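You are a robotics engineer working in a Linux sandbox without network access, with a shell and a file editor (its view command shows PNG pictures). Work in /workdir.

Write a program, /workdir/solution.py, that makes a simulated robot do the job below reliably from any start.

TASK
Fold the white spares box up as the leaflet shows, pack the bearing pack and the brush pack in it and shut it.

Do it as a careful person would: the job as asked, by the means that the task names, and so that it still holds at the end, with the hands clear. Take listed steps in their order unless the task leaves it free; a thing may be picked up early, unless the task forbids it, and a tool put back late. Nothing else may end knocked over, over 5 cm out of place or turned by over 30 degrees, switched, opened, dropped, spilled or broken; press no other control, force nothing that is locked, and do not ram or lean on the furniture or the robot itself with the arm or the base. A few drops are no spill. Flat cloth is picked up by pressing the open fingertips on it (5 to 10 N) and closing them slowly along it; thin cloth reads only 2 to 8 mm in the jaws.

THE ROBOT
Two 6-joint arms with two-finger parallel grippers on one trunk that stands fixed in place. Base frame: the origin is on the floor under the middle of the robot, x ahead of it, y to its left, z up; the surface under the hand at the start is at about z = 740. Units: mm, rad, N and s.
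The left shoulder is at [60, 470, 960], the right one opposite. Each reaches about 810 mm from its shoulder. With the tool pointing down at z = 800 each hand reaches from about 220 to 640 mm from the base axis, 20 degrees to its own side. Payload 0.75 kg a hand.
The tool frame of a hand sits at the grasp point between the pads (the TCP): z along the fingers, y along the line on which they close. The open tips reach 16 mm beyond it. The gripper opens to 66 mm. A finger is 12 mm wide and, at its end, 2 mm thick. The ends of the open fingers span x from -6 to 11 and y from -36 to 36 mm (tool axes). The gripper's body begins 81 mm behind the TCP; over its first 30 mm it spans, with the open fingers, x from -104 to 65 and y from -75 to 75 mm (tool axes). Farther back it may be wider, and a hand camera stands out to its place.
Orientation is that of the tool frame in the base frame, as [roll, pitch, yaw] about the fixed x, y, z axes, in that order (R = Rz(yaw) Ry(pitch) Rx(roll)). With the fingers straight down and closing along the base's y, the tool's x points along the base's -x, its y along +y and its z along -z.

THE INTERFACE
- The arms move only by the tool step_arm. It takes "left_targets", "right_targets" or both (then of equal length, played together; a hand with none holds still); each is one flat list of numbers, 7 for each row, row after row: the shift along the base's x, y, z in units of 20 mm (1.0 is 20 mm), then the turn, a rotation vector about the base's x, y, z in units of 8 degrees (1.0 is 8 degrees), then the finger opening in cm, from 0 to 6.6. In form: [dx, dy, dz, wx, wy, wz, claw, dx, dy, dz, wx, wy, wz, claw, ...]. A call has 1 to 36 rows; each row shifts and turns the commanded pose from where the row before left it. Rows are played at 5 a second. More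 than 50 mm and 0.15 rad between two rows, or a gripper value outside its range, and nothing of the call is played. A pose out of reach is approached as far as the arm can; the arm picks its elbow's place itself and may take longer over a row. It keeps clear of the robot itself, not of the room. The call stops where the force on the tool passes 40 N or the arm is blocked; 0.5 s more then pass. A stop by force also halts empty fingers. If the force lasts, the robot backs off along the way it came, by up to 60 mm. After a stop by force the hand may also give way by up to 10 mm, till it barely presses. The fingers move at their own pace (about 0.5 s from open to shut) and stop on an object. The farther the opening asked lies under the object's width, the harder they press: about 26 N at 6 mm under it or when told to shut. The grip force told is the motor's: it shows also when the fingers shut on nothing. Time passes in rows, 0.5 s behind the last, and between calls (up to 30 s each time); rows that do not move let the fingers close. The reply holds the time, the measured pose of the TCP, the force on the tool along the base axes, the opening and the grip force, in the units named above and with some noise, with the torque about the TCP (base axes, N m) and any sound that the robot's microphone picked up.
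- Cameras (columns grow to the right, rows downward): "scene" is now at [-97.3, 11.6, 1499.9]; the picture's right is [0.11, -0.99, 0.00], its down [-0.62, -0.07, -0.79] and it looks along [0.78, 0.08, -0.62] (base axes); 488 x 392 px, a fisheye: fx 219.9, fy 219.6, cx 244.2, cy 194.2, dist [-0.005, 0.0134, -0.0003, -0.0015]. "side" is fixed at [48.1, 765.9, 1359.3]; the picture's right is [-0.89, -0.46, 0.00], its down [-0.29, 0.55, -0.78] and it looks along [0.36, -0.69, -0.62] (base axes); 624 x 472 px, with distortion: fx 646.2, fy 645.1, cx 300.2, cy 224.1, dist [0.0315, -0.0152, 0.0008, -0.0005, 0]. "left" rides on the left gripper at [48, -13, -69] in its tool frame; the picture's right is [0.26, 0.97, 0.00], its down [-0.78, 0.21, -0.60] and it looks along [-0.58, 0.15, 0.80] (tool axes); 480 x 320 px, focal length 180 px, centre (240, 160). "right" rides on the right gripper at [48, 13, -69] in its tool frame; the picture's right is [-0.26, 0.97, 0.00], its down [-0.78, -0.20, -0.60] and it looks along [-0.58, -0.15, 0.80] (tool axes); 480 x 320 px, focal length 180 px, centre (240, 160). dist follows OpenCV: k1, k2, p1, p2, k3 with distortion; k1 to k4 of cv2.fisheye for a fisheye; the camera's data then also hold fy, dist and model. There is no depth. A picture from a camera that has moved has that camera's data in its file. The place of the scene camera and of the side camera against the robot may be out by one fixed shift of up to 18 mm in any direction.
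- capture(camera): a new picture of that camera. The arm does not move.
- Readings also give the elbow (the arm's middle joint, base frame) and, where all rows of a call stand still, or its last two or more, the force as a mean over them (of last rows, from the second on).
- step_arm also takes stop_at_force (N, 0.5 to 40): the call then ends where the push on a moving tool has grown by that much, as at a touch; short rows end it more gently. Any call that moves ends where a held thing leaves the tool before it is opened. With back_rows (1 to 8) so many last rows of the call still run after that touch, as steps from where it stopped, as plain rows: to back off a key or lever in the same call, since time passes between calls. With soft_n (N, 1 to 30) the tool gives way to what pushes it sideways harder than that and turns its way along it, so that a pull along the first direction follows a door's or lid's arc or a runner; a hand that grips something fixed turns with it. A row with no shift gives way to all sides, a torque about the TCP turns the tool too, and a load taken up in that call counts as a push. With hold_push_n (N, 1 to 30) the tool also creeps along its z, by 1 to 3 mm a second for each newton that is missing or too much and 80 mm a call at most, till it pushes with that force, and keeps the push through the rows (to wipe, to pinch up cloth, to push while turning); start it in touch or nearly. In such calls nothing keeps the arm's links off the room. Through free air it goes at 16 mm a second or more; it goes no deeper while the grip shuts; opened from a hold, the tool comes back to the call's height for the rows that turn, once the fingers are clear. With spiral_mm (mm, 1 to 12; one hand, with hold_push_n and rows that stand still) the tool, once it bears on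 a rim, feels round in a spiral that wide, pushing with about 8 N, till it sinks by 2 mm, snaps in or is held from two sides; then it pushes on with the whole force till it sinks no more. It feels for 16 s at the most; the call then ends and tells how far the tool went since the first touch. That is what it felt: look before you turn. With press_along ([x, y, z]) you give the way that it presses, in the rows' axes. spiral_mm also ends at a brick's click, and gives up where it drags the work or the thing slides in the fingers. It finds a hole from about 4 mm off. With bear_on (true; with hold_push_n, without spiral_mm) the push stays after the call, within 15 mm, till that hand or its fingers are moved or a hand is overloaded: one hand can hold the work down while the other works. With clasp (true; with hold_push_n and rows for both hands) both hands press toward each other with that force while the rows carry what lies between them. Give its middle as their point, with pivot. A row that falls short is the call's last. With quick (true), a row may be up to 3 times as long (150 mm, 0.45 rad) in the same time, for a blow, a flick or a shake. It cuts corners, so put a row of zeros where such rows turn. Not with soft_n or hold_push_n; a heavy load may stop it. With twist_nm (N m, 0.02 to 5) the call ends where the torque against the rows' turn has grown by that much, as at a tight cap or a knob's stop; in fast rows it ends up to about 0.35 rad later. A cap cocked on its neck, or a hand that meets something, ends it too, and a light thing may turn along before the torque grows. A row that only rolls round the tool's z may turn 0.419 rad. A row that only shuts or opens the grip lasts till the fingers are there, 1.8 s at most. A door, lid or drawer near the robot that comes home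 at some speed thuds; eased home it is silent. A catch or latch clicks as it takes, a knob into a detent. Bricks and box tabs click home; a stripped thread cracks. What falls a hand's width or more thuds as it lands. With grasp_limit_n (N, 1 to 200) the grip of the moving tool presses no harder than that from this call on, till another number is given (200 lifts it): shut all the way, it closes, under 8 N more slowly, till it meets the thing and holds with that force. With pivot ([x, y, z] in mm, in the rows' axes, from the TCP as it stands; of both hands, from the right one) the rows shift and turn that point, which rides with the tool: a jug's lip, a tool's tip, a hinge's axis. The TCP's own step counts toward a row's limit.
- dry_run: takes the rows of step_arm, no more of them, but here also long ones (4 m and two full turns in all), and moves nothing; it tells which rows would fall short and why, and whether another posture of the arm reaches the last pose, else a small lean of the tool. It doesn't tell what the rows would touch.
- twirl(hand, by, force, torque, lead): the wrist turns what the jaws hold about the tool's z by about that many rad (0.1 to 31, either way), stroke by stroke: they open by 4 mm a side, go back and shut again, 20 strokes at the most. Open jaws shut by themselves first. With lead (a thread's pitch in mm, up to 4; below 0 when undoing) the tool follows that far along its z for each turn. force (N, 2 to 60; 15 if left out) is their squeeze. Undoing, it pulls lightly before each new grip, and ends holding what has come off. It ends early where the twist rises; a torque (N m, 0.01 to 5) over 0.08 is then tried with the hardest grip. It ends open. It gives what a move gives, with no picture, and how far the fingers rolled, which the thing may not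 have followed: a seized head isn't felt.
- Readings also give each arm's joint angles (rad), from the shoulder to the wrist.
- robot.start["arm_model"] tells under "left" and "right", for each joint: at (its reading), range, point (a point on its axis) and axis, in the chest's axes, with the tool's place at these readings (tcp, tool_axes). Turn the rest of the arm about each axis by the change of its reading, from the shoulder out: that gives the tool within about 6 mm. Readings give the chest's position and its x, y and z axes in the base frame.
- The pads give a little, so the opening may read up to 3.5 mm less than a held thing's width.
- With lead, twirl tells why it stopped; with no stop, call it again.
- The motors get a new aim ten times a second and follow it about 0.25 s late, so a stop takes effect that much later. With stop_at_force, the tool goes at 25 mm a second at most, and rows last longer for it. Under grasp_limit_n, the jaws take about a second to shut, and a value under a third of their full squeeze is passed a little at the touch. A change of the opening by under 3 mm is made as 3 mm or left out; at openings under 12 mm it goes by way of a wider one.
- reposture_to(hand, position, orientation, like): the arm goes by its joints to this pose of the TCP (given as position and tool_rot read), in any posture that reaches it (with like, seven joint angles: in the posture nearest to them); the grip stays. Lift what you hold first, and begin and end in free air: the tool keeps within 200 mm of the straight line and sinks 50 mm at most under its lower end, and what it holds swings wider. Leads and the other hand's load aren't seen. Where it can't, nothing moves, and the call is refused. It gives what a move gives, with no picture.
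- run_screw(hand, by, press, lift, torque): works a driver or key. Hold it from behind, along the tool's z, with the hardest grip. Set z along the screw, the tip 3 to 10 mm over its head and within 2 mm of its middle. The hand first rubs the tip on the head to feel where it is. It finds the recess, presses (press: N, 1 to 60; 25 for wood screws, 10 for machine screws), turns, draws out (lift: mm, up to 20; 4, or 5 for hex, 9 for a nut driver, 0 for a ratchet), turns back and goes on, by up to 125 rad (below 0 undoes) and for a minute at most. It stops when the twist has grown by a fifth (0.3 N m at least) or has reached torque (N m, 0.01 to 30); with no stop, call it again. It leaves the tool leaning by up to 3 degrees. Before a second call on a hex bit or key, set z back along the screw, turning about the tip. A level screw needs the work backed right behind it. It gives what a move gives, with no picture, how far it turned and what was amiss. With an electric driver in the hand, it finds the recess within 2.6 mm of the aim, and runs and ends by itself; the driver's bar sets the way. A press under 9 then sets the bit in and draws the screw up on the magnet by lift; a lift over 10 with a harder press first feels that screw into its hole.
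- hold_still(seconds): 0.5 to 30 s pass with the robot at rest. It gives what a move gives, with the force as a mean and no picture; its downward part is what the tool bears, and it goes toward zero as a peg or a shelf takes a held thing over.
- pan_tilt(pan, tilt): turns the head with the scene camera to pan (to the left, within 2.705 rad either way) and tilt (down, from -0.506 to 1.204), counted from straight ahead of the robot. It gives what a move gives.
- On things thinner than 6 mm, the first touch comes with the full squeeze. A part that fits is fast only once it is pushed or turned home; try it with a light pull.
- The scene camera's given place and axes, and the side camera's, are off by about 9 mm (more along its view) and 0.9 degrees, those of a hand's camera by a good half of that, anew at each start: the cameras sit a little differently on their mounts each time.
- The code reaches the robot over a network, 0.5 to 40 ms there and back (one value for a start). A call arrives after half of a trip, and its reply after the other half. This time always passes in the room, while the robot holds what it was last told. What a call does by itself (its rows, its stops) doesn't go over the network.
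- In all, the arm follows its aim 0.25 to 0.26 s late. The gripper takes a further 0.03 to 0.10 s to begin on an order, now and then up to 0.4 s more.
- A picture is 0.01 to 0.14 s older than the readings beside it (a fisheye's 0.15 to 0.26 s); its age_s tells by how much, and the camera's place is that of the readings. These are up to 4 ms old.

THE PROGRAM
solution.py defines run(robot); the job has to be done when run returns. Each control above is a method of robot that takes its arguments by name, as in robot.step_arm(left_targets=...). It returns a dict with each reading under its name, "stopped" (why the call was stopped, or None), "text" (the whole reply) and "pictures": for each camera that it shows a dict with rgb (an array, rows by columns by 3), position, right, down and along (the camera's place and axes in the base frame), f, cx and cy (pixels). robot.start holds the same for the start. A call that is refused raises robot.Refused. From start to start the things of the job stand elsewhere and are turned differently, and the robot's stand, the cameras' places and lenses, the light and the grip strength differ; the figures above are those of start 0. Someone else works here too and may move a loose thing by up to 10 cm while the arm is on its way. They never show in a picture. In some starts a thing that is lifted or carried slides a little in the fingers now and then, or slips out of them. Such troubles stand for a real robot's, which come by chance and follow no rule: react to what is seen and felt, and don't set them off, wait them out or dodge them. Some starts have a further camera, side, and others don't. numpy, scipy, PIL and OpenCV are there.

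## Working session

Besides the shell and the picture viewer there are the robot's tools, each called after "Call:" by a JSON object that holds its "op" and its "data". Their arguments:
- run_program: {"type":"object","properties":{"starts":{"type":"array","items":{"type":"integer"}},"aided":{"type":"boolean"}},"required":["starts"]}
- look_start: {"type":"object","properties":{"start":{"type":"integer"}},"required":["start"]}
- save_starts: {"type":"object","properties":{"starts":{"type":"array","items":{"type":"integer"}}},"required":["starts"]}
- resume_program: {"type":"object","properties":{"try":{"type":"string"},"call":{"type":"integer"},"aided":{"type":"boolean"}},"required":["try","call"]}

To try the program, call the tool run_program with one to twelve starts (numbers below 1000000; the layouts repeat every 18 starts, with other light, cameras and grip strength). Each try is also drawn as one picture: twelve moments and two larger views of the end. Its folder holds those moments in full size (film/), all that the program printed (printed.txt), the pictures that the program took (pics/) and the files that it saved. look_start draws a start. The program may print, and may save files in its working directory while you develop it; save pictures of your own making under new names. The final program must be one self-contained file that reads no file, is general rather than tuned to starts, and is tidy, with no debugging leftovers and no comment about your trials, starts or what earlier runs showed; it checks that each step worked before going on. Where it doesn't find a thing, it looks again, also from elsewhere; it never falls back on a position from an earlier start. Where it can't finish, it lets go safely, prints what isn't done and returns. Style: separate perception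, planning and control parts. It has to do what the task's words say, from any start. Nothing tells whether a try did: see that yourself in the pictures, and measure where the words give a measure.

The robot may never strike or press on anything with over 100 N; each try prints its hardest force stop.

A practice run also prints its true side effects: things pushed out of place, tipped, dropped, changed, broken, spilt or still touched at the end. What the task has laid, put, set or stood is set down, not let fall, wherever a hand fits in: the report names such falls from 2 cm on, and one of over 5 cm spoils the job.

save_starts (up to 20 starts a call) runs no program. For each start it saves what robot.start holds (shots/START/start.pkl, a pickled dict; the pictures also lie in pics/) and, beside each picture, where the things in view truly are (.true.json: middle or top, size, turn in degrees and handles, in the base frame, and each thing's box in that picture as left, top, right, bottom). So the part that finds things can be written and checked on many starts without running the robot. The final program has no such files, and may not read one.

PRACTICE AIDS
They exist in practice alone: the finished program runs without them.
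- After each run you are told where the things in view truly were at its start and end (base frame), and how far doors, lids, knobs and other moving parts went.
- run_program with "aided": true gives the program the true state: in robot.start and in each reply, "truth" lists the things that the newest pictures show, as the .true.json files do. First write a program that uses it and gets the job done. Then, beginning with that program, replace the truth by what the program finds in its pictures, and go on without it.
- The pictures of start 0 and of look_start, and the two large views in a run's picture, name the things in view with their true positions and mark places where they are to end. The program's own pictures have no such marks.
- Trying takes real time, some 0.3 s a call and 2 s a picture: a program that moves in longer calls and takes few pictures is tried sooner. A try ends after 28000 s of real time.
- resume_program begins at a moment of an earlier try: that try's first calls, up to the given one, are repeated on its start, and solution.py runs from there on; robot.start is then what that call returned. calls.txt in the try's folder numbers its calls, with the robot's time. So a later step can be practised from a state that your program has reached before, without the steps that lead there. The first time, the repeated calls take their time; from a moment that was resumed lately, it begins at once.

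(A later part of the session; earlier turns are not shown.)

```bash
cd /workdir && cat src/e_job.py
```

```text
# ------------------------------------------------------------------------------------------------
# The job: looking, acting and checking, step by step
# ------------------------------------------------------------------------------------------------

HEAD_PAN, HEAD_TILT = 0.15, 0.85
# For each look at the flat blank: the distance, the tool's lean, swing and roll, and the spot on the blank.
CALIBRATION_LOOKS = ((350, 5, 0, 60, 30), (260, 12, 0, 50, 60), (220, 30, 20, -60, -60), (220, 30, -20, -10, 100),
                     (210, 5, 15, 40, -100), (210, 35, 0, 80, 0), (190, 10, -15, 10, -80))
PACK_PLACES = {"bearing pack": -16.0, "brush pack": 39.0}
LOCKED_FOLDS = {"front wall": 90, "wall top": 87, "inner wall": 92, "left side": 90, "right side": 89,
                "left front ear": 90, "right front ear": 90}
NIP_TILTS = (-2.8, -1.8, -3.8, -2.8, -1.0, -4.6)
TRIES = 6


class Job:
    def __init__(self, robot):
        self.robot = robot
        self.hands = Hands(robot)
        self.planner = Planner(self.hands)
        self.box = None
        self.locked = {}
        self.trail = 3.0
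        self.scene_pose = None

    # Moving

    def perform(self, moves, frame=None):
        """Plays a manoeuvre, given in this frame or else in the box's, and checks it move by move."""
        for move in moves:
            if move.when and not move.when(self.hands):
                continue
            placed = {side: [point.placed(self.box.pose if frame is None else frame) for point in path]
                      for side, path in move.paths.items()}
            options = {"grasp_limit_n": move.squeeze} if move.squeeze else None
            for count in range(TRIES):
                if self.hands.move(move.free, options, **placed):
                    break
                if not (move.sliding and self.hands.lost_hold and count < TRIES - 1):
                    raise Failure("a move was stopped")
            for side in placed:
                arm = self.hands[side]
                if move.exact:
                    arm.settle_aim(0.8)
                    self.hands.close_in([side])
                if move.lag and arm.lag > move.lag:
                    raise Failure(f"the {side} hand met something")
                if move.width and not move.width[0] <= arm.width <= move.width[1]:
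                    raise Failure(f"the {side} hand doesn't hold what it should")
                if move.trim:
                    arm.trim_push()
                if move.confirm:
                    self.confirm(side)
            if move.wait:
                self.hands.wait(move.wait)

    def go_to_rest(self, *sides):
        for side in sorted(sides, key=lambda side: -tip_of(self.hands[side].target)[2]):
            if np.linalg.norm(step_between(self.hands[side].target, RESTS[side].pose)) > 3:
                self.perform(rest(side), np.eye(4))

    def draw_back(self, side):
        """Opens the jaws where they hold something, and takes the hand to its rest by the first way that is free."""
        arm = self.hands[side]
        if tip_of(arm.pose)[2] < TABLE_Z + 230:
            self.hands.move(False, **{side: Waypoint(grip=min(arm.width + 16, 66) if arm.width > 0.5 else 0, rows=3)})
            arm.restart()
            along, home = arm.pose[:3, 2], unit((SHOULDERS[side] - arm.pose[:3, 3]) * [1, 1, 0])
            for way in (unit(Z - along) * 100, -along * 80, Z * 70, Z * 40 + home * 60):
                point = shifted(Waypoint(arm.pose), way)
                if arm.joints_for(point.pose, arm.q) is not None and self.hands.move(**{side: point}):
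                    break
        self.go_to_rest(side)

    def let_go(self):
        """Takes the pressure off and draws the hands back, the upper one first."""
        self.hands.move(False, **{side: Waypoint(push=np.zeros(3), rows=2) for side in SIDES})
        for side in 2 * sorted(SIDES, key=lambda side: -tip_of(self.hands[side].pose)[2]):
            with contextlib.suppress(Failure):
                self.draw_back(side)

    def try_to(self, action):
        """Runs an action; where it fails, lets go and gives the reason."""
        try:
            action()
        except Failure as failure:
            self.let_go()
            return failure
        return None

    # Looking

    def view(self, camera):
        picture = self.robot.capture(camera=camera)["pictures"][camera]
        pose = self.scene_pose
        if camera != "scene":
            pose = true_camera_pose(camera, self.hands[camera].q, self.hands[camera].calibration)
        if self.planner.table is None:
            return View(picture, pose)
        view = View(picture, pose, self.planner.table.near)
        view.balance_on(self.box)
        for side in SIDES:
            blocks = hand_blocks(side, self.hands[side].width)
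            view.blank_out(apply(self.hands[side].pose, block_points(blocks[5:] if side == camera else blocks)))
        return view

    def view_from(self, choices, targets):
        """A view of the targets from the best of these (side, tool pose) that a hand gets to, and that hand."""
        for side, pose in itertools.islice(self.planner.good_viewpoints(choices, self.box, targets), 0, 15, 5):
            self.go_to_rest(other(side))
            moves = [by(side, Waypoint(pose, 66, by_joints=True), free=True)]
            if self.try_to(lambda: self.perform(moves, np.eye(4))) is None:
                return self.view(side), side
        raise Failure("no hand gets a view of the box")

    def find_blank(self):
        """Looks for the flat blank with the head, turning it further if need be."""
        start = Box(flat_pose(420, 100, 0, TABLE_Z))
        for pan in (HEAD_PAN, HEAD_PAN + 0.5, HEAD_PAN - 0.5):
            self.robot.pan_tilt(pan=pan, tilt=HEAD_TILT)
            self.box, match = find_box(self.view("scene"), start, np.radians(np.arange(-180, 180, 4)))
            if match > 0.45:
                return
        raise Failure("the flat box isn't to be seen")

    def sight_blank(self, side, look, first):
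        """Shows the blank to a hand's camera; gives the sighting, or None if the blank doesn't fit."""
        distance, lean, swing, roll, spot = look
        sign = 1 if side == "left" else -1
        foci = [apply(self.box.pose, (x, spot + 40 * sign + y, 0)) for x in (-90, -40, 10) for y in range(-160, 161, 40)]
        choices = [(side, pose) for focus in foci
                   for pose in self.planner.viewpoints(side, [distance], [lean], [roll * sign], focus, swing * sign)]
        try:
            view, box = self.view_from(choices, self.box.rim_points())[0], self.box
        except Failure:
            return None
        if first:
            box = find_box(view, box, yaw_of(box.pose) + np.radians(np.arange(-15, 16, 3)))[0]
        fit = Fit([view], box, 1e-3, {}, 14 if first else 8)
        if not fit.good():
            return None
        return side, self.hands[side].q.copy(), inverse(box.pose) @ view.pose, fit.camera_information()

    def calibrate_arms(self):
        """Learns where the hands truly are from looks at the flat blank; tells if it lay still."""
        self.find_blank()
        before, sightings = self.box.pose, []
        for side in SIDES:
            for look in CALIBRATION_LOOKS:
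                sighting = self.sight_blank(side, look, sum(seen[0] == side for seen in sightings) < 1)
                if sighting:
                    sightings.append(sighting)
                    pose, calibrations, misses = calibrate(
                        sightings, self.box.pose, {name: self.hands[name].calibration for name in SIDES})
                    self.box = Box(pose)
                    for name in SIDES:
                        self.hands[name].calibration = calibrations[name]
            self.go_to_rest(side)
        known = self.box
        self.find_blank()
        moved = np.linalg.norm(step_between(before, self.box.pose) * [1, 1, 1, 100, 100, 100]) > 12
        if moved or any(sum(seen[0] == side for seen in sightings) < 4 for side in SIDES) or misses.max() > 12:
            return False
        view = self.view("scene")
        view.pose = nudged(view.pose, np.r_[known.pose[:3, 3] - self.box.pose[:3, 3], 0, 0, 0])
        self.box = known
        Fit([view], known, 1e-3, {}, 6)
        self.scene_pose = view.pose
        view.balance_on(known)
        self.planner.table = Table(view, known)
        return True

    def get_bearings(self):
        self.hands.move(**{side: RESTS[side].changed(grip=66) for side in SIDES})
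        if not any(self.calibrate_arms() for _ in range(3)):
            raise Failure("the hands' cameras can't make out the flat box")

    def close_view(self, names, sides=SIDES, distances=(250, 320)):
        """A view of the box from one of these hands, with the named panels well in it, and that hand."""
        everything = self.box.rim_points()
        special = self.box.rim_points(names) if names else everything
        targets = np.vstack([everything[::3], special[np.linspace(0, len(special) - 1, 200).astype(int)]])
        choices = [(side, pose) for side in sides for pose in self.planner.viewpoints(
            side, distances, (0, 12, 24, 36), range(-180, 180, 20), targets.mean(0))]
        return self.view_from(choices, targets)

    def fit_box(self, views, unsure, place_spread):
        """Fits the box to the views; unsure gives a range for each fold that may lie anywhere in it.

        Gives the fit, and how clearly the least clear of those folds is seen.
        """
        spreads = {**dict.fromkeys(self.loose_folds(), 2.5), **dict.fromkeys(unsure, 4.0)}
        box, lead = self.box, np.inf
        for _ in range(2):
            box = before = Box(Fit(views, box, place_spread, spreads, 0.4 * len(views)).box.pose, box.angles)
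            if unsure:
                angles, lead = best_folds(views, box, unsure)
                box = box.folded(angles)
            if all(abs(box.angles[name] - before.angles[name]) < 10 for name in unsure):
                break
        return Fit(views, box, 4, spreads, 0.4 * len(views)), lead

    def loose_folds(self):
        return [name for name, angle in self.box.angles.items() if angle and name not in self.locked]

    def look(self, unsure=None, thorough=False):
        """Brings the box's place and folds up to date; searches the table if it isn't where it was."""
        unsure = {name: limits for name, limits in (unsure or {}).items() if name not in self.locked}
        for attempt in range(3):
            if attempt:
                self.go_to_rest(*SIDES)
                view = self.view("scene")
                self.box = find_box(view, self.box, yaw_of(self.box.pose) + np.radians(np.arange(-48, 49, 4)))[0]
                self.box = Box(self.fit_box([view], unsure, 8)[0].box.pose, self.box.angles)
            view, side = self.close_view(list(unsure), distances=(250 + 40 * attempt, 320 + 40 * attempt))
            fit, lead = self.fit_box([view], unsure, 12)
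            if fit.agreeing > fit.opposing and (thorough or lead < 20 or not fit.good()):
                self.box = Box(fit.box.pose, self.box.angles)
                fit, lead = self.fit_box([view, self.close_view(list(unsure), [other(side)])[0]], unsure, 5)
            if fit.good(0.4 + 0.15 * attempt):
                self.box = fit.box
                return
        raise Failure("the box can't be made out")

    def confirm(self, side):
        """Checks from a hovering hand that the box is still in its place, and corrects that place."""
        view, spreads = self.view(side), dict.fromkeys(self.loose_folds(), 1.5)
        camera = view.pose
        for place_spread in (2.5, 6):
            view.pose = camera
            fit = Fit([view], self.box, place_spread, spreads, 0.7)
            if fit.good() or place_spread < 6 and fit.opposing <= max(15, 1.5 * fit.agreeing):
                break
        else:
            raise Failure("the box isn't where it was")
        if fit.good() and self.hands[side].grip > 20:
            spot = np.r_[tip_of(self.hands[side].pose)[:2], TABLE_Z]
            self.box = Box(fit.seen_from(view, camera, spot), self.box.angles)

    def locate_pack(self, name):
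        """A pack's rough pose, from the head or else from the right hand flown over the table."""
        table = self.planner.table
        bounds = (table.near - 60, table.right - 20), (760, 450)
        self.go_to_rest(*SIDES)
        pose = find_pack(self.view("scene"), name, *bounds, 3.0)
        for y in (-300, -150, 0):
            if pose is None:
                self.perform([by("right", aim((360, y, 980), slanted(X, 12), X, grip=66, by_joints=True), free=True)],
                             np.eye(4))
                pose = find_pack(self.view("right"), name, *bounds, 2.0)
        if pose is None:
            raise Failure(f"the {name} isn't to be seen")
        return pose

    # Placing the box

    def raised_sides(self):
        """The x of each side wall that stands up."""
        return [PANELS[name].hinge[0] for name in ("left side", "right side") if self.box.angles[name] > 70]

    def shift_box(self, goal):
        """Carries the box toward a pose, or drags it and learns how far it trails the fingertips."""
        spots, manoeuvre = [(x, y) for x in self.raised_sides() for y in (0, 35, -35)], carry_box
        way = unit(goal[:3, 3] - self.box.pose[:3, 3] + 1e-3 * X)
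        if not spots:
            spots, manoeuvre = [(0, 40), (0, -40), (-40, 60), (40, 60), (-40, -60), (40, -60)], slide_blank
            goal = nudged(goal, np.r_[self.trail * way, 0, 0, 0])
        for share in (1, 0.5):
            motion = nudged(np.eye(4), share * step_between(np.eye(4), inverse(self.box.pose) @ goal))
            moves = self.planner.choose((manoeuvre(side, spot, flip, motion) for spot in spots
                                         for side in SIDES for flip in (1, -1)), self.box.pose, 3)
            if moves:
                break
        else:
            raise Failure("the box is out of reach")
        self.go_to_rest(other(next(iter(moves[0].paths))))
        failure = self.try_to(lambda: self.perform(moves))
        expected = self.box.pose if failure else self.box.pose @ motion
        self.box = Box(expected, self.box.angles)
        self.look()
        if manoeuvre is slide_blank and not failure:
            self.trail = np.clip((expected[:3, 3] - self.box.pose[:3, 3]) @ way, 0, 20)

    def work(self, variants, wish, needs=()):
        """Does one of the manoeuvres, after bringing the box to where that is possible."""
        for _ in range(TRIES):
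            moves = self.planner.stands_well(self.box, needs) and self.planner.choose(variants, self.box.pose)
            if moves:
                self.go_to_rest(other(next(iter(moves[0].paths))))
                return self.perform(moves)
            yaw_deg = np.degrees(yaw_of(self.box.pose))
            goal = None if self.raised_sides() else self.planner.station(variants, self.box, wish, needs, [yaw_deg])
            if goal is None:
                goal = self.planner.station(variants, self.box, wish, needs, [0, 10, -10, 20, -20, 30, -30])
            if goal is None:
                raise Failure("there is no place on the table where the hands can do it")
            self.clear_packs()
            self.shift_box(goal)
        raise Failure("the box doesn't get to its place")

    def achieve(self, what, done, attempt, unsure):
        """Repeats an attempt till a look shows that it has worked."""
        trouble = "it didn't stay"
        for count in range(TRIES):
            if done():
                return
            trouble = self.try_to(lambda: attempt(count)) or trouble
            self.look(unsure)
            if unsure and not done():
                self.look(unsure, thorough=True)
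        if not done():
            raise Failure(f"{what}: {trouble}")

    # The steps

    def lift(self, name, wish, top_deg=45, least_deg=12):
        flap = FLAPS[name]
        edge = flap.place(15 - flap.depth, 0)[:2]

        def attempt(count):
            top = top_deg - self.box.angles[name] / 2
            self.work([lift_flap(flap, flip, NIP_TILTS[count], top) for flip in self.flips(flap)], wish, [edge])
            self.box = self.box.folded({name: top_deg / 2})

        self.achieve(f"the {name} doesn't lift", lambda: self.box.angles[name] > least_deg, attempt, {name: (0, 51)})

    @staticmethod
    def flips(flap):
        return (-1, 1) if flap.inward[0] < 0 else (1, -1)

    def fold(self, name, wish, wanted_deg, slack_deg):
        flap, top = FLAPS[name], wanted_deg / CREASE_KEEPS

        def attempt(count):
            nonlocal top
            now = self.box.angles[name]
            if now > wanted_deg / 2:
                top = min(top + (wanted_deg - now - 3) / CREASE_KEEPS, flap.limit_deg)
            self.work([fold_flap(flap, flip, now, top) for flip in self.flips(flap)], wish)
            ears = {ear: -7 for ear, panel in PANELS.items() if panel.parent == name}
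            self.box = self.box.folded({name: wanted_deg, **ears})

        self.lift(name, wish)
        self.achieve(f"the {name} doesn't stay up", lambda: self.box.angles[name] > wanted_deg - slack_deg,
                     attempt, {name: (0, 111)})

    def fold_ear(self, name, wish, wanted_deg):
        def attempt(count):
            flips = (1, -1) if "front" in name else (-1, 1)
            top = wanted_deg / CREASE_KEEPS + 4 * count
            self.work([turn_ear(name, flip, self.box.angles[name], top) for flip in flips], wish)
            self.box = self.box.folded({name: wanted_deg})

        self.achieve(f"the {name} doesn't stay in", lambda: self.box.angles[name] > wanted_deg - 8,
                     attempt, {name: (-51, 111)})

    def fold_front(self):
        def attempt(count):
            self.hands.clicked = False
            try:
                self.work([close_front(self.box.angles)], (400, 25))
            finally:
                if self.hands.clicked:
                    self.locked = LOCKED_FOLDS
                    self.box = self.box.folded(LOCKED_FOLDS)

        self.achieve("the front wall doesn't lock", lambda: self.locked, attempt,
                     {"front wall": (0, 92), "inner wall": (8, 112)})

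    def fold_back_wall(self):
        def attempt(count):
            self.work([raise_back_wall(self.box.angles)], (385, -30))
            self.box = self.box.folded({"back wall": 41, "lid": 4})

        self.achieve("the back wall doesn't come up", lambda: self.box.angles["back wall"] > 30,
                     attempt, {"back wall": (0, 66), "lid": (-9, 45)})

    def fold_box(self):
        for side in SIDES:
            self.fold(f"{side} side", (400, 85), 86, 10)
        self.lift("inner wall", (400, -30), 52, 20)
        for side in SIDES:
            self.fold_ear(f"{side} front ear", (400, -30), 89)
        for side in SIDES:
            self.fold_ear(f"{side} back ear", (400, 30), 92)
        self.fold_front()
        self.fold("lid flap", (392, -130), 69, 7)
        for side in SIDES:
            self.fold(f"{side} lid wing", (392, -130), 93, 4)
        self.fold_back_wall()

    def carry_pack(self, name, pose, goals, height):
        """Follows a pack with the right hand's camera till it lies under the hand, then moves it to a goal."""
        for _ in range(TRIES):
            hold, goal = self.planner.pack_hold(name, pose, goals, height)
            self.perform(hover_over(pose, hold), np.eye(4))
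            seen = find_pack(self.view("right"), name, pose[:2, 3] - 170, pose[:2, 3] + 170, 1.0, pose[2, 3])
            if seen is None:
                raise Failure(f"the {name} isn't where it was")
            step, pose = step_between(pose, turned_like(seen, pose)), turned_like(seen, pose)
            if np.linalg.norm(step[:3]) < 14 and abs(step[5]) < 0.2:
                try:
                    return self.perform(move_pack(name, pose, goal, hold, height), np.eye(4))
                except Failure:
                    self.put_back(name, pose, hold, height)
                    raise
        raise Failure(f"the {name} doesn't lie still")

    def put_back(self, name, pose, hold, height):
        """Sets a pack that is still in the jaws down where it came from."""
        arm, (least, most) = self.hands["right"], holding(name)
        if arm.grip < least < arm.width < most:
            up = shifted(Waypoint(arm.pose), max(TABLE_Z + height + 7 - tip_of(arm.pose)[2], 0) * Z)
            self.perform(set_pack(name, [up], pose, hold, height), np.eye(4))

    def clear_packs(self):
        """Lays the packs aside where they would be in the way of the folding."""
        table = self.planner.table
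        if self.box.angles["back wall"] > 30:
            return
        aside = max(table.right + 80, -370)
        places = [flat_pose(x, aside, yaw, TABLE_Z)
                  for x in np.arange(max(table.near + 70, 320), 610, 35) for yaw in (0, -0.4, 0.4)]
        for _ in range(2 * TRIES):
            poses = {name: self.locate_pack(name) for name in PACK_SIZES}
            waiting = [name for name in poses if poses[name][1, 3] > aside + 45]
            if not waiting:
                return
            name = min(waiting, key=lambda name: poses[name][0, 3])
            pose, (second,) = poses.pop(name), poses.values()
            free = [place for place in places if np.linalg.norm(place[:2, 3] - second[:2, 3]) > 120]
            self.try_to(lambda: self.carry_pack(name, pose, free, LOW_CARRY))
        raise Failure("the packs can't be laid aside")

    def is_packed(self, name):
        """Whether a pack lies on the box's floor; where it is at the box, a hand looks closer."""
        pose, middle = self.locate_pack(name), self.box.pose[:2, 3]
        if np.linalg.norm(pose[:2, 3] - middle) < 130:
            closer = find_pack(self.close_view(["floor"])[0], name, middle - 130, middle + 130, 1.5, TABLE_Z + BOARD)
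            pose = pose if closer is None else closer
        corners = apply(inverse(self.box.pose) @ pose, cuboid_corners(PACK_SIZES[name]))
        return np.abs(corners[:, :2]).max() < 70

    def pack(self, name):
        def attempt(count):
            pose = self.locate_pack(name)
            goal = self.box.pose @ flat_pose(0, PACK_PLACES[name], 0, BOARD)
            self.carry_pack(name, pose, [goal], HIGH_CARRY)

        self.achieve(f"the {name} doesn't get into the box", lambda: self.is_packed(name), attempt, {})

    def lid_angle(self):
        return self.box.angles["back wall"] + self.box.angles["lid"]

    def shut(self):
        def attempt(count):
            if self.lid_angle() > 160:
                self.work([press_lid(side, flip) for side in SIDES for flip in (1, -1)], (385, -30))
            else:
                self.work([shut_lid(self.box.angles)], (385, -30))
            self.box = self.box.folded({"back wall": 88, "lid": 93, "lid flap": 88})

        self.achieve("the lid doesn't stay shut", lambda: self.lid_angle() > 169, attempt,
                     {"back wall": (36, 92), "lid": (-4, 96)})

    def do_all(self, first=0):
        stages = [("finding the box", self.get_bearings), ("laying the packs aside", self.clear_packs),
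                  ("folding the box", self.fold_box),
                  *((f"packing the {name}", lambda name=name: self.pack(name)) for name in PACK_SIZES),
                  ("shutting the box", self.shut)][first:]
        for index, (_, stage) in enumerate(stages):
            try:
                stage()
            except (Failure, self.robot.Refused) as failure:
                print(f"Not done: {', '.join(name for name, _ in stages[index:])} ({failure}).")
                return self.let_go()
        self.go_to_rest(*SIDES)


def run(robot):
    Job(robot).do_all()
```

```bash
cd /workdir && cat src/b_perception.py; cat tmp/t10.py; ls runs/051_start41/pics | head -50
```

```text
# ------------------------------------------------------------------------------------------------
# Perception: cameras and colours
# ------------------------------------------------------------------------------------------------

CAMERA_MOUNTS = {
    "left": make_pose(Rotation.from_matrix(np.array(
        [[0.2559, 0.9667, 0.0], [-0.7759, 0.2055, -0.5965], [-0.5767, 0.1526, 0.8026]]).T).as_matrix(),
        (47.9, -12.6, -70.2)),
    "right": make_pose(Rotation.from_matrix(np.array(
        [[-0.2559, 0.9667, 0.0], [-0.7759, -0.2055, -0.5965], [-0.5767, -0.1526, 0.8026]]).T).as_matrix(),
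        (47.8, 12.7, -68.8))}
# Joint offsets, the camera's shift and turn on its mount, and a shift of the whole arm.
CALIBRATION_SPREAD = np.array([0.03] * 3 + [0.08] * 3 + [6.0] * 3 + [0.008] * 3 + [2.0] * 3)


def true_tool_pose(side, q, calibration):
    pose = tool_pose(side, q + calibration[:6])
    pose[:3, 3] += calibration[12:15]
    return pose


def true_camera_pose(side, q, calibration):
    return true_tool_pose(side, q, calibration) @ nudged(CAMERA_MOUNTS[side], calibration[6:12])


class View:
    """A white-balanced picture with its lens, its camera's pose and the x of the table's front edge."""

    def __init__(self, picture, pose=None, table_edge=-np.inf):
        self.table_edge = table_edge
        axes = np.array([picture["right"], picture["down"], picture["along"]], float).T
        self.pose = make_pose(Rotation.from_matrix(axes).as_matrix(), picture["position"]) if pose is None else pose
        self.focal = np.array([picture["f"], picture.get("fy", picture["f"])])
        self.centre = np.array([picture["cx"], picture["cy"]])
        self.fisheye = picture["dist"] if picture.get("model") == "fisheye" else None
        self.image = cv2.GaussianBlur(picture["rgb"].astype(np.float32), (0, 0), 0.7)
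        brightness = self.image.sum(2)
        self.image /= np.maximum(np.median(self.image[brightness >= np.percentile(brightness, 96)], 0), 1)

    def balance_on(self, box):
        """Takes the white from the brighter half of the board, where the picture shows it."""
        middles = [(corners + corners.mean(0)) / 2 for corners in box.corners()]
        colours = self.colours(self.project(np.vstack(middles)))
        colours = colours[is_board(colours)]
        if len(colours) >= 12:
            self.image /= np.median(colours[colours.sum(1) >= np.median(colours.sum(1))], 0)

    def blank_out(self, solids):
        """Marks as unknown what is dark within these convex solids, each given by points on it."""
        hidden = np.zeros(self.image.shape[:2], np.uint8)
        for pixels in self.project(solids):
            pixels = pixels[np.isfinite(pixels[:, 0])]
            if len(pixels) > 2:
                cv2.fillConvexPoly(hidden, cv2.convexHull(np.int32(np.clip(pixels, -9000, 9000))), 1)
        hidden &= (self.image.max(2) < 0.6) & ~is_table(self.image)
        hidden = cv2.morphologyEx(hidden, cv2.MORPH_OPEN, np.ones((3, 3), np.uint8))
        self.image[cv2.dilate(hidden, np.ones((5, 5), np.uint8)) > 0] = np.nan

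    def project(self, points):
        local = apply(inverse(self.pose), points)
        plane, depth = local[..., :2], local[..., 2:]
        if self.fisheye is None:
            return plane / np.where(depth > 5, depth, np.nan) * self.focal + self.centre
        radius = np.linalg.norm(plane, axis=-1, keepdims=True) + 1e-9
        angle = np.arctan2(radius, depth)
        bent = angle * np.polyval([*self.fisheye[::-1], 1], angle ** 2)
        return plane / radius * bent * self.focal + self.centre

    def colours(self, pixels):
        """The colours at these pixels; NaN outside the picture."""
        pixels = np.nan_to_num(pixels, nan=-9.0)
        return np.stack([map_coordinates(self.image[..., k], [pixels[..., 1], pixels[..., 0]],
                                         order=1, cval=np.nan) for k in range(3)], -1)

    def top_view(self, xs, ys):
        """The picture laid onto the table's plane; rows run along x and columns along y."""
        grid = np.stack([*np.meshgrid(xs, ys, indexing="ij"), np.full((len(xs), len(ys)), TABLE_Z)], -1)
        return np.nan_to_num(self.colours(self.project(grid)))

    def onto_table(self, points):
        """The places on the table that these points hide."""
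        eye = self.pose[:3, 3]
        drop = np.maximum(eye[2] - points[:, 2:], 20)
        return eye[:2] + (points[:, :2] - eye[:2]) * (eye[2] - TABLE_Z) / drop


def is_board(colours):
    red, blue = colours[..., 0], colours[..., 2]
    return (red < 1.22 * blue) & (blue < 1.25 * red) & (blue > 0.36)


def is_table(colours):
    red, green, blue = np.moveaxis(colours, -1, 0)
    return (red > 1.3 * blue) & (red > 1.08 * green) & (red > 0.2) & (blue > 0.35 * red)


def is_pack(name, colours):
    red, green, blue = np.moveaxis(colours, -1, 0)
    if name == "bearing pack":
        return (blue > 1.35 * red) & (blue > 1.15 * green) & (blue > 0.2)
    return (green - blue > 0.63 * (red - blue)) & (blue < 0.7 * red) & (red > green) & (green > 0.25)


# ------------------------------------------------------------------------------------------------
# Perception: the box's place and folds from its edges
# ------------------------------------------------------------------------------------------------

def find_box(view, box, yaws):
    """Searches the table for a box folded like this one; gives it and its match (1 at best)."""
    cell, half = 4.0, 100
    xs, ys = np.arange(-250, 1150, cell), np.arange(-850, 950, cell)
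    top = view.top_view(xs, ys)
    contrast = is_board(top).astype(np.float32) - is_table(top)
    best = (-1.0, box)
    for yaw in yaws:
        turned = Box(flat_pose(*box.pose[:2, 3], yaw, box.pose[2, 3]), box.angles)
        shapes = [view.onto_table(corners) for corners in turned.corners()]
        middle = (np.vstack(shapes).min(0) + np.vstack(shapes).max(0)) / 2
        inside = np.zeros((2 * half + 1,) * 2, np.uint8)
        for shape in shapes:
            cv2.fillConvexPoly(inside, np.int32(((shape - middle)[:, ::-1] / cell + half) * 16), 1, shift=4)
        inner = inside - cv2.erode(inside, np.ones((13, 13), np.uint8))
        rim = cv2.dilate(inside, np.ones((9, 9), np.uint8)) - inside
        score = cv2.matchTemplate(contrast, np.float32(inner / inner.sum() - rim / rim.sum()) / 2, cv2.TM_CCORR)
        row, column = np.unravel_index(score.argmax(), score.shape)
        if score[row, column] > best[0]:
            turned.pose[:2, 3] += np.array([xs[row + half], ys[column + half]]) - middle
            best = (float(score[row, column]), turned)
    return best[1], best[0]


def first_hits(poses, eye, points):
    """Where the rays from the eye through points first meet the board (1 at the point), in the box frame."""
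    first = np.full(len(points), np.inf)
    for name, panel in PANELS.items():
        to_flat = inverse(poses[name])
        origin = apply(to_flat, eye)
        rays = apply(to_flat, points) - origin
        for level in (0.0, BOARD):
            share = (level - origin[2]) / (rays[:, 2] + 1e-9)
            hit = (share > 0) & (panel.outside(origin + share[:, None] * rays) < 0)
            first = np.where(hit, np.minimum(first, share), first)
    return first


class Edges:
    """The places where a view should show a white face end, and where it does within reach pixels."""

    def __init__(self, view, box, reach):
        poses = panel_poses(box.angles)
        eye = apply(inverse(box.pose), view.pose[:3, 3])
        parts = []
        for name in PANELS:
            rim, pose = RIMS[name], poses[name]
            upper = apply(inverse(pose), eye)[2] > BOARD / 2
            parts.append((apply(pose, rim.points + Z * BOARD * upper), rim.normals @ pose[:3, :3].T,
                          np.tile(pose[:3, 2], (len(rim.cut), 1)), rim.cut, np.full(len(rim.cut), name)))
        points, outward, face, cut, owners = map(np.concatenate, zip(*parts))
        along = np.cross(face, outward)
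        away = np.cross(along, points - eye)
        away *= (np.sign((away * outward).sum(1)) / np.linalg.norm(away, axis=1))[:, None]
        distance = np.linalg.norm(points - eye, axis=1)
        pixel = distance / view.focal[0]
        hits = first_hits(poses, eye, np.vstack([points + k * pixel[:, None] * away for k in (0, -2, 2.5)]))
        at, inside, beyond = hits.reshape(3, -1)
        cut_width = cut * BOARD * ((eye - points) * outward).sum(1) / distance / pixel
        shown = (np.minimum(at, inside) > 1 - 12 / distance) & np.isfinite(inside)
        self.lined = (cut_width > 1.2) & np.isfinite(beyond)
        keep = shown & (self.lined | np.isinf(beyond))
        self.lined, self.owners, self.points, self.away = (v[keep] for v in (self.lined, owners, points, away))
        self.poses, self.eye = poses, eye
        facing = np.abs(((eye - points) * face).sum(1) / distance)[keep]
        self.telling = (facing > 0.12) & (view.onto_table(apply(box.pose, self.points))[:, 0] > view.table_edge)
        pixels, ahead, aside = (view.project(apply(box.pose, self.points + step))
                                for step in (0, along[keep], self.away))
        normal = (ahead - pixels)[:, ::-1] * [-1, 1]
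        self.spacing = RIM_SPACING * np.linalg.norm(normal, axis=1)
        normal /= np.linalg.norm(normal, axis=1)[:, None]
        gain = ((aside - pixels) * normal).sum(1)
        self.pixels, self.normal, self.gain = pixels, normal * np.sign(gain)[:, None], np.abs(gain)
        self.search(view, reach)

    def search(self, view, reach):
        """Finds the strongest drop from white to table or cut edge along each normal."""
        offsets = np.arange(-reach - 4.5, reach + 4.6, 0.5)
        profile = view.colours(self.pixels[:, None] + offsets[:, None] * self.normal[:, None])
        white = np.nan_to_num(profile[..., 2] - 0.5 * profile[..., 0])
        board, table = is_board(profile), is_table(profile)
        fall = white[:, 7:-9] - white[:, 9:-7]
        fits = board[:, 3:-13] & (table[:, 14:-2] | table[:, 16:] | self.lined[:, None] & board[:, 16:])
        strength = (fall * fits)[:, 1:-1]
        peak = (strength * np.exp(-0.5 * (offsets[9:-9] / reach) ** 2)).argmax(1)
        before, top, after = (fall[np.arange(len(peak)), peak + k] for k in range(3))
        between = np.clip((before - after) / (before - 2 * top + after - 1e-6), -2, 2)
        self.shift = offsets[9:-9][peak] + 0.25 * between
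        self.found = strength.max(1, initial=0) > 0.025
        middle = len(offsets) // 2
        self.clear = (board | table)[:, [middle - 6, middle + 8]].all(1)

    @property
    def agreeing(self):
        return self.found & (np.abs(self.shift) < 1.5)

    @property
    def opposing(self):
        return self.clear & self.telling & ~self.agreeing & ~self.lined

    def cells(self, chosen):
        """For each chosen point, the number of the small square of the picture that it lies in."""
        return np.unique(np.int32(self.pixels[chosen] // 4) @ [1, 4096], return_inverse=True)[1]

    def evidence(self):
        """The length of picture edges that the model explains, less that of its edges that are missing."""
        length = np.minimum(self.spacing, 8)
        explained = np.bincount(self.cells(self.found), (length * np.exp(-(self.shift / 2) ** 2))[self.found])
        return np.minimum(explained, 8).sum() - length[self.clear & ~self.found].sum()

    def slopes(self, names):
        """Pixels along the normals per unit of the box's x, y, yaw, these folds and the camera's pose."""
        columns = [self.away[:, 0], self.away[:, 1], np.cross(self.points, self.away)[:, 2]]
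        for name in names:
            pose, panel = self.poses[name], PANELS[name]
            moved = np.isin(self.owners, [other for other in PANELS if name in lineage(other)])
            swing = np.cross(self.points - apply(pose, panel.hinge), self.away) @ (pose[:3, :3] @ panel.axis)
            columns.append(moved * np.radians(swing))
        camera = -np.c_[self.away, np.cross(self.points - self.eye, self.away)]
        return np.c_[np.column_stack(columns), camera] * self.gain[:, None]


class Fit:
    """The box and the views' cameras, moved till the model's edges lie on those in the pictures.

    The spreads tell how far the box's place, each named fold and the cameras may be off.
    The views' poses are changed in place.
    """

    def __init__(self, views, box, place_spread, fold_spreads, camera_spread):
        self.box, self.names = box, list(fold_spreads)
        self.shared = 3 + len(self.names)
        self.spreads = np.r_[place_spread, place_spread, place_spread / 200, list(fold_spreads.values()),
                             np.tile(camera_spread * np.array([1, 1, 1, 0.004, 0.004, 0.004]), len(views))]
        self.change = np.zeros(len(self.spreads))
        widest = max(place_spread, camera_spread, *fold_spreads.values())
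        for reach in (36, 26, 18, 12, 8, 5, 3, 3):
            if reach <= max(2.5 * widest, 5):
                self.improve(views, reach)
        self.edges = [Edges(view, self.box, 3) for view in views]
        self.agreeing = sum(len(set(edges.cells(edges.agreeing))) for edges in self.edges)
        self.opposing = sum(len(set(edges.cells(edges.opposing))) for edges in self.edges)

    def good(self, doubt=0.4):
        """Whether enough edges agree, and at most this share of that number is missing."""
        return self.agreeing >= 30 and self.opposing < doubt * self.agreeing

    def improve(self, views, reach):
        slopes, shifts = [], []
        for index, view in enumerate(views):
            edges = Edges(view, self.box, reach)
            own = edges.slopes(self.names)[edges.found]
            rows = np.zeros((len(own), len(self.spreads)))
            rows[:, :self.shared] = own[:, :-6]
            rows[:, self.shared + 6 * index:][:, :6] = own[:, -6:]
            slopes.append(rows * self.spreads)
            shifts.append(edges.shift[edges.found])
        slopes, shifts = np.vstack(slopes), np.concatenate(shifts)
        step = np.zeros(len(self.spreads))
        for scale in np.geomspace(reach / 2, max(0.6, reach / 6), 5):
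            weighted = slopes.T / (1 + ((shifts - slopes @ step) / scale) ** 2) / max(1, scale) ** 2
            self.information = weighted @ slopes + np.eye(len(step))
            step = np.linalg.solve(self.information, weighted @ shifts - self.change)
        self.change += step
        step = step * self.spreads
        for view, nudge in zip(views, step[self.shared:].reshape(-1, 6)):
            view.pose = self.box.pose @ nudged(inverse(self.box.pose) @ view.pose, nudge)
        self.box = Box(self.box.pose @ flat_pose(*step[:3], 0), self.box.angles)
        for name, more in zip(self.names, step[3:]):
            self.box.angles[name] += more

    def seen_from(self, view, camera, spot):
        """The box's level pose if the view was taken from this camera pose, true near a spot on the table."""
        tilted = camera @ inverse(view.pose) @ self.box.pose
        local = apply(inverse(self.box.pose), spot)
        pose = flat_pose(0, 0, yaw_of(tilted), self.box.pose[2, 3])
        pose[:2, 3] = (apply(tilted, local) - apply(pose, local))[:2]
        return pose

    def camera_information(self):
        """What the last view alone tells about its camera's pose."""
        return (self.information[-6:, -6:] - 0.99 * np.eye(6)) / np.outer(self.spreads[-6:], self.spreads[-6:])


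def best_folds(views, box, ranges):
    """The angles within these ranges at which the box explains the views best, and their lead over others."""
    grid = np.array(list(itertools.product(*(np.arange(low, high + 1, 2.0 + len(ranges))
                                             for low, high in ranges.values()))))
    scores = np.array([sum(Edges(view, box.folded(dict(zip(ranges, angles))), 3).evidence() for view in views)
                       for angles in grid])
    scores -= np.minimum(np.abs(grid - [box.angles[name] for name in ranges]).max(1) / 4, 6)
    best = grid[scores.argmax()]
    return dict(zip(ranges, best)), scores.max() - scores[np.abs(grid - best).max(1) > 10].max()


def calibrate(sightings, box, calibrations):
    """Fits both arms' calibrations and the box's pose to (side, joints, camera pose, information)."""
    count = len(CALIBRATION_SPREAD)
    wobble = np.diag(np.array([0.5] * 3 + [0.003] * 3) ** 2)
    weights = [np.linalg.cholesky(np.linalg.inv(0.5 * np.linalg.inv(information) + wobble)).T
               for *_, information in sightings]

    def unpack(values):
        arms = {side: values[4 + k * count:4 + (k + 1) * count] * CALIBRATION_SPREAD
                for k, side in enumerate(SIDES)}
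        return flat_pose(values[0], values[1], values[2] / 200, values[3]), arms

    def misses(values):
        pose, arms = unpack(values)
        to_box = inverse(pose)
        seen = [weight @ step_between(camera, to_box @ true_camera_pose(side, q, arms[side]))
                for (side, q, camera, _), weight in zip(sightings, weights)]
        return np.concatenate([*seen, values[4:], (values[:2] - box[:2, 3]) / 15, [(values[3] - TABLE_Z) / 2]])

    start = np.concatenate([[box[0, 3], box[1, 3], yaw_of(box) * 200, box[2, 3]],
                            *(calibrations[side] / CALIBRATION_SPREAD for side in SIDES)])
    fit = least_squares(misses, start, loss="soft_l1", f_scale=2.0, max_nfev=12, x_scale="jac")
    return *unpack(fit.x), np.linalg.norm(fit.fun[:6 * len(sightings)].reshape(-1, 6), axis=1)


# ------------------------------------------------------------------------------------------------
# Perception: the packs and the table
# ------------------------------------------------------------------------------------------------

def shape_moments(polygon):
    """The middle, the direction of the long axis and the area of a polygon's convex hull."""
    moments = cv2.moments(cv2.convexHull(np.float32(polygon)))
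    area = max(moments["m00"], 1e-6)
    axis = np.arctan2(2 * moments["mu11"], moments["mu20"] - moments["mu02"]) / 2
    return np.array([moments["m10"], moments["m01"]]) / area, axis, area


def find_pack(view, name, low, high, cell, level=TABLE_Z):
    """The pose of a pack that lies at level between two corners of the table; None if it isn't seen."""
    xs, ys = np.arange(low[0], high[0], cell), np.arange(low[1], high[1], cell)
    mask = np.uint8(is_pack(name, view.top_view(xs, ys)))
    mask = cv2.morphologyEx(mask, cv2.MORPH_CLOSE, np.ones((int(12 / cell) | 1,) * 2, np.uint8))
    mask = cv2.morphologyEx(mask, cv2.MORPH_OPEN, np.ones((int(6 / cell) | 1,) * 2, np.uint8))
    best = (0.45, None)
    for contour in cv2.findContours(mask, cv2.RETR_EXTERNAL, cv2.CHAIN_APPROX_SIMPLE)[0]:
        middle, axis, area = shape_moments(contour[:, 0, ::-1] * cell + [xs[0], ys[0]])
        place, yaw = middle, axis
        for _ in range(3):
            corners = apply(flat_pose(*place, yaw, level), cuboid_corners(PACK_SIZES[name]))
            drawn_middle, drawn_axis, drawn_area = shape_moments(view.onto_table(corners))
            place, yaw = place + 0.9 * (middle - drawn_middle), yaw + wrap(2 * (axis - drawn_axis)) / 2
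        likeness = min(area / drawn_area, drawn_area / area)
        if likeness > best[0]:
            best = (likeness, flat_pose(*place, wrap(2 * yaw) / 2, level))
    return best[1]


class Table:
    """The free part of the table: x from its front edge to what stands at the back, y from its right edge."""

    def __init__(self, view, blank):
        cell = 4.0
        xs, ys = np.arange(180, 900, cell), np.arange(-700, 400, cell)
        top = view.top_view(xs, ys)
        bare = is_table(top)
        front = bare[:, (ys > -400) & (ys < 300)].mean(1)
        self.near = xs[np.argmax(np.minimum(front[:-3], front[3:]) > 0.2)] + 12
        right = bare[(xs > self.near + 20) & (xs < self.near + 250)].mean(0)
        self.right = ys[np.argmax(np.minimum(right[:-5], right[5:]) > 0.4)]
        other = np.uint8(~bare & (top.min(2) > 0.5))
        for corners in blank.corners():
            outline = np.int32((corners[:, 1::-1] - [ys[0], xs[0]]) / cell)
            cv2.fillConvexPoly(other, outline, 0)
            cv2.polylines(other, [outline], True, 0, 7)
        other = cv2.morphologyEx(other, cv2.MORPH_OPEN, np.ones((5, 5), np.uint8))
        rows, columns = np.nonzero(other[:, ys > -300] & (xs > self.near + 250)[:, None])
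        self.ys, self.far = ys[ys > -300], np.full((ys > -300).sum(), xs[-1])
        np.minimum.at(self.far, columns, xs[rows])

    def room_behind(self, points):
        """How far these points lie in front of what stands at the back of the table."""
        return (np.interp(points[:, 1], self.ys, self.far) - points[:, 0]).min()
import sys; sys.path.insert(0,'/workdir/dev')
from lib import *
run=sys.argv[1]; ims=[]
P={p['n']:p for p in pics(run)}
for n in map(int,sys.argv[2:]):
    p=P[min(k for k in P if k>=n)]; v=jobview(p,292); box=p['box']
    f=Fit([v],box,8,{k:2.5 for k,a in box.angles.items() if a},0.5); print(p['n'],p['cam'],f.agreeing,f.opposing,{SHORT[k]:(round(a),round(trueangles(p).get(k,0))) for k,a in f.box.angles.items() if a})
    ims.append(drawedges(raw(p),f.edges[0])[:640,:960])
tile(ims,2)
000_left.json
000_left.png
000_right.json
000_right.png
000_scene.json
000_scene.png
000_side.json
000_side.png
003_scene.json
003_scene.png
005_left.json
005_left.png
008_left.json
008_left.png
010_left.json
010_left.png
013_left.json
013_left.png
016_left.json
016_left.png
018_left.json
018_left.png
022_right.json
022_right.png
024_right.json
024_right.png
027_right.json
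027_right.png
030_right.json
030_right.png
033_right.json
033_right.png
035_right.json
035_right.png
038_right.json
038_right.png
041_scene.json
041_scene.png
043_scene.json
043_scene.png
045_left.json
045_left.png
048_left.json
048_left.png
050_left.json
050_left.png
053_left.json
053_left.png
056_left.json
056_left.png
```

```bash
cd /workdir && cat dev/lib.py; python - <<'E'
import cv2, numpy as np
ims=[cv2.imread(f'/workdir/runs/051_start41/pics/{n}.png') for n in ['005_left','022_right','024_right','027_right','030_right','033_right']]
ims=[cv2.resize(i,None,fx=1.4,fy=1.4) for i in ims]
cv2.imwrite('/workdir/tmp/m.png',np.vstack([np.hstack(ims[0:2]),np.hstack(ims[2:4]),np.hstack(ims[4:6])]))
E
```

```text
import glob,pickle,time,sys
for _f in sorted(glob.glob('/workdir/src/*.py')):
    exec(compile(open(_f).read(),_f,'exec'))
np.set_printoptions(suppress=True,precision=1,linewidth=200)
SHORT={'left side':'L','right side':'R','left front ear':'LF','right front ear':'RF','left back ear':'LB','right back ear':'RB','front wall':'F','wall top':'T','inner wall':'I','back wall':'B','lid':'D','left lid wing':'LW','right lid wing':'RW','lid flap':'K'}
LONG={v:k for k,v in SHORT.items()}
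def unplain(o):
    if isinstance(o,dict):
        d={k:unplain(v) for k,v in o.items()}
        if '__c' in d:
            c=globals()[d.pop('__c')]; x=c.__new__(c); vars(x).update(d); return x
        return d
    if isinstance(o,list): return [unplain(v) for v in o]
    return o
def pics(run): return unplain(pickle.load(open(glob.glob(f'/workdir/runs/{run}*')[0]+'/pics.pkl','rb')))
def ck(run,n=None):
    fs=sorted(glob.glob(glob.glob(f'/workdir/runs/{run}*')[0]+f'/ck_{n or "*"}.pkl')); return unplain(pickle.load(open(fs[0],'rb')))
def pstr(P): return '-' if P is None else f"({P[0,3]:.1f},{P[1,3]:.1f},{P[2,3]:.1f},{np.degrees(yaw_of(P)):.1f})"
def mkview(p,scene_pose=None):
    c=p['cam']
    if c=='scene': return View(p['pic'],p['scene_pose'] if scene_pose is None else scene_pose)
    a=p['arms'][c]; return View(p['pic'],true_camera_pose(c,a.q,a.calibration))
def tile(ims,cols,path='/workdir/tmp/m.png'):
    h=max(i.shape[0] for i in ims); w=max(i.shape[1] for i in ims)
    ims=[np.pad(i,((0,h-i.shape[0]),(0,w-i.shape[1]),(0,0))) for i in ims]
    while len(ims)%cols: ims.append(ims[0]*0)
    cv2.imwrite(path,np.vstack([np.hstack(ims[i:i+cols]) for i in range(0,len(ims),cols)]))
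def rundir(run): return glob.glob(f'/workdir/runs/{run}')[0]
def pics(run): return unplain(pickle.load(open(rundir(run)+'/pics.pkl','rb')))
def pic(run,n): return next(p for p in pics(run) if p['n']==n)
def jobview(p,near=-1e9):
    v=mkview(p); v.table_edge=near; v.balance_on(p['box'])
    for side in SIDES:
        a=p['arms'][side]; b=hand_blocks(side,a.width); v.blank_out(apply(a.pose,block_points(b[5:] if side==p['cam'] else b)))
    return v
def trueangles(p): return {n:t['now'] for n,t in p['truth'].items() if 'now' in t}
def raw(p,sc=2,g=0.8):
    im=p['pic']['rgb'][...,::-1]; im=np.clip(255*(im/max(np.percentile(im,99.5),1))**g,0,255).astype(np.uint8)
    return cv2.resize(im,None,fx=sc,fy=sc,interpolation=cv2.INTER_CUBIC)
def drawedges(im,e,sc=2):
    for p,a,o,l in zip(e.pixels,e.agreeing,e.opposing,e.lined):
        if np.isfinite(p).all(): cv2.circle(im,tuple(np.int32((p+.5)*sc)),2,((255,255,0) if l else (0,255,0)) if a else (0,0,255) if o else (255,0,255),-1)
    return im
```

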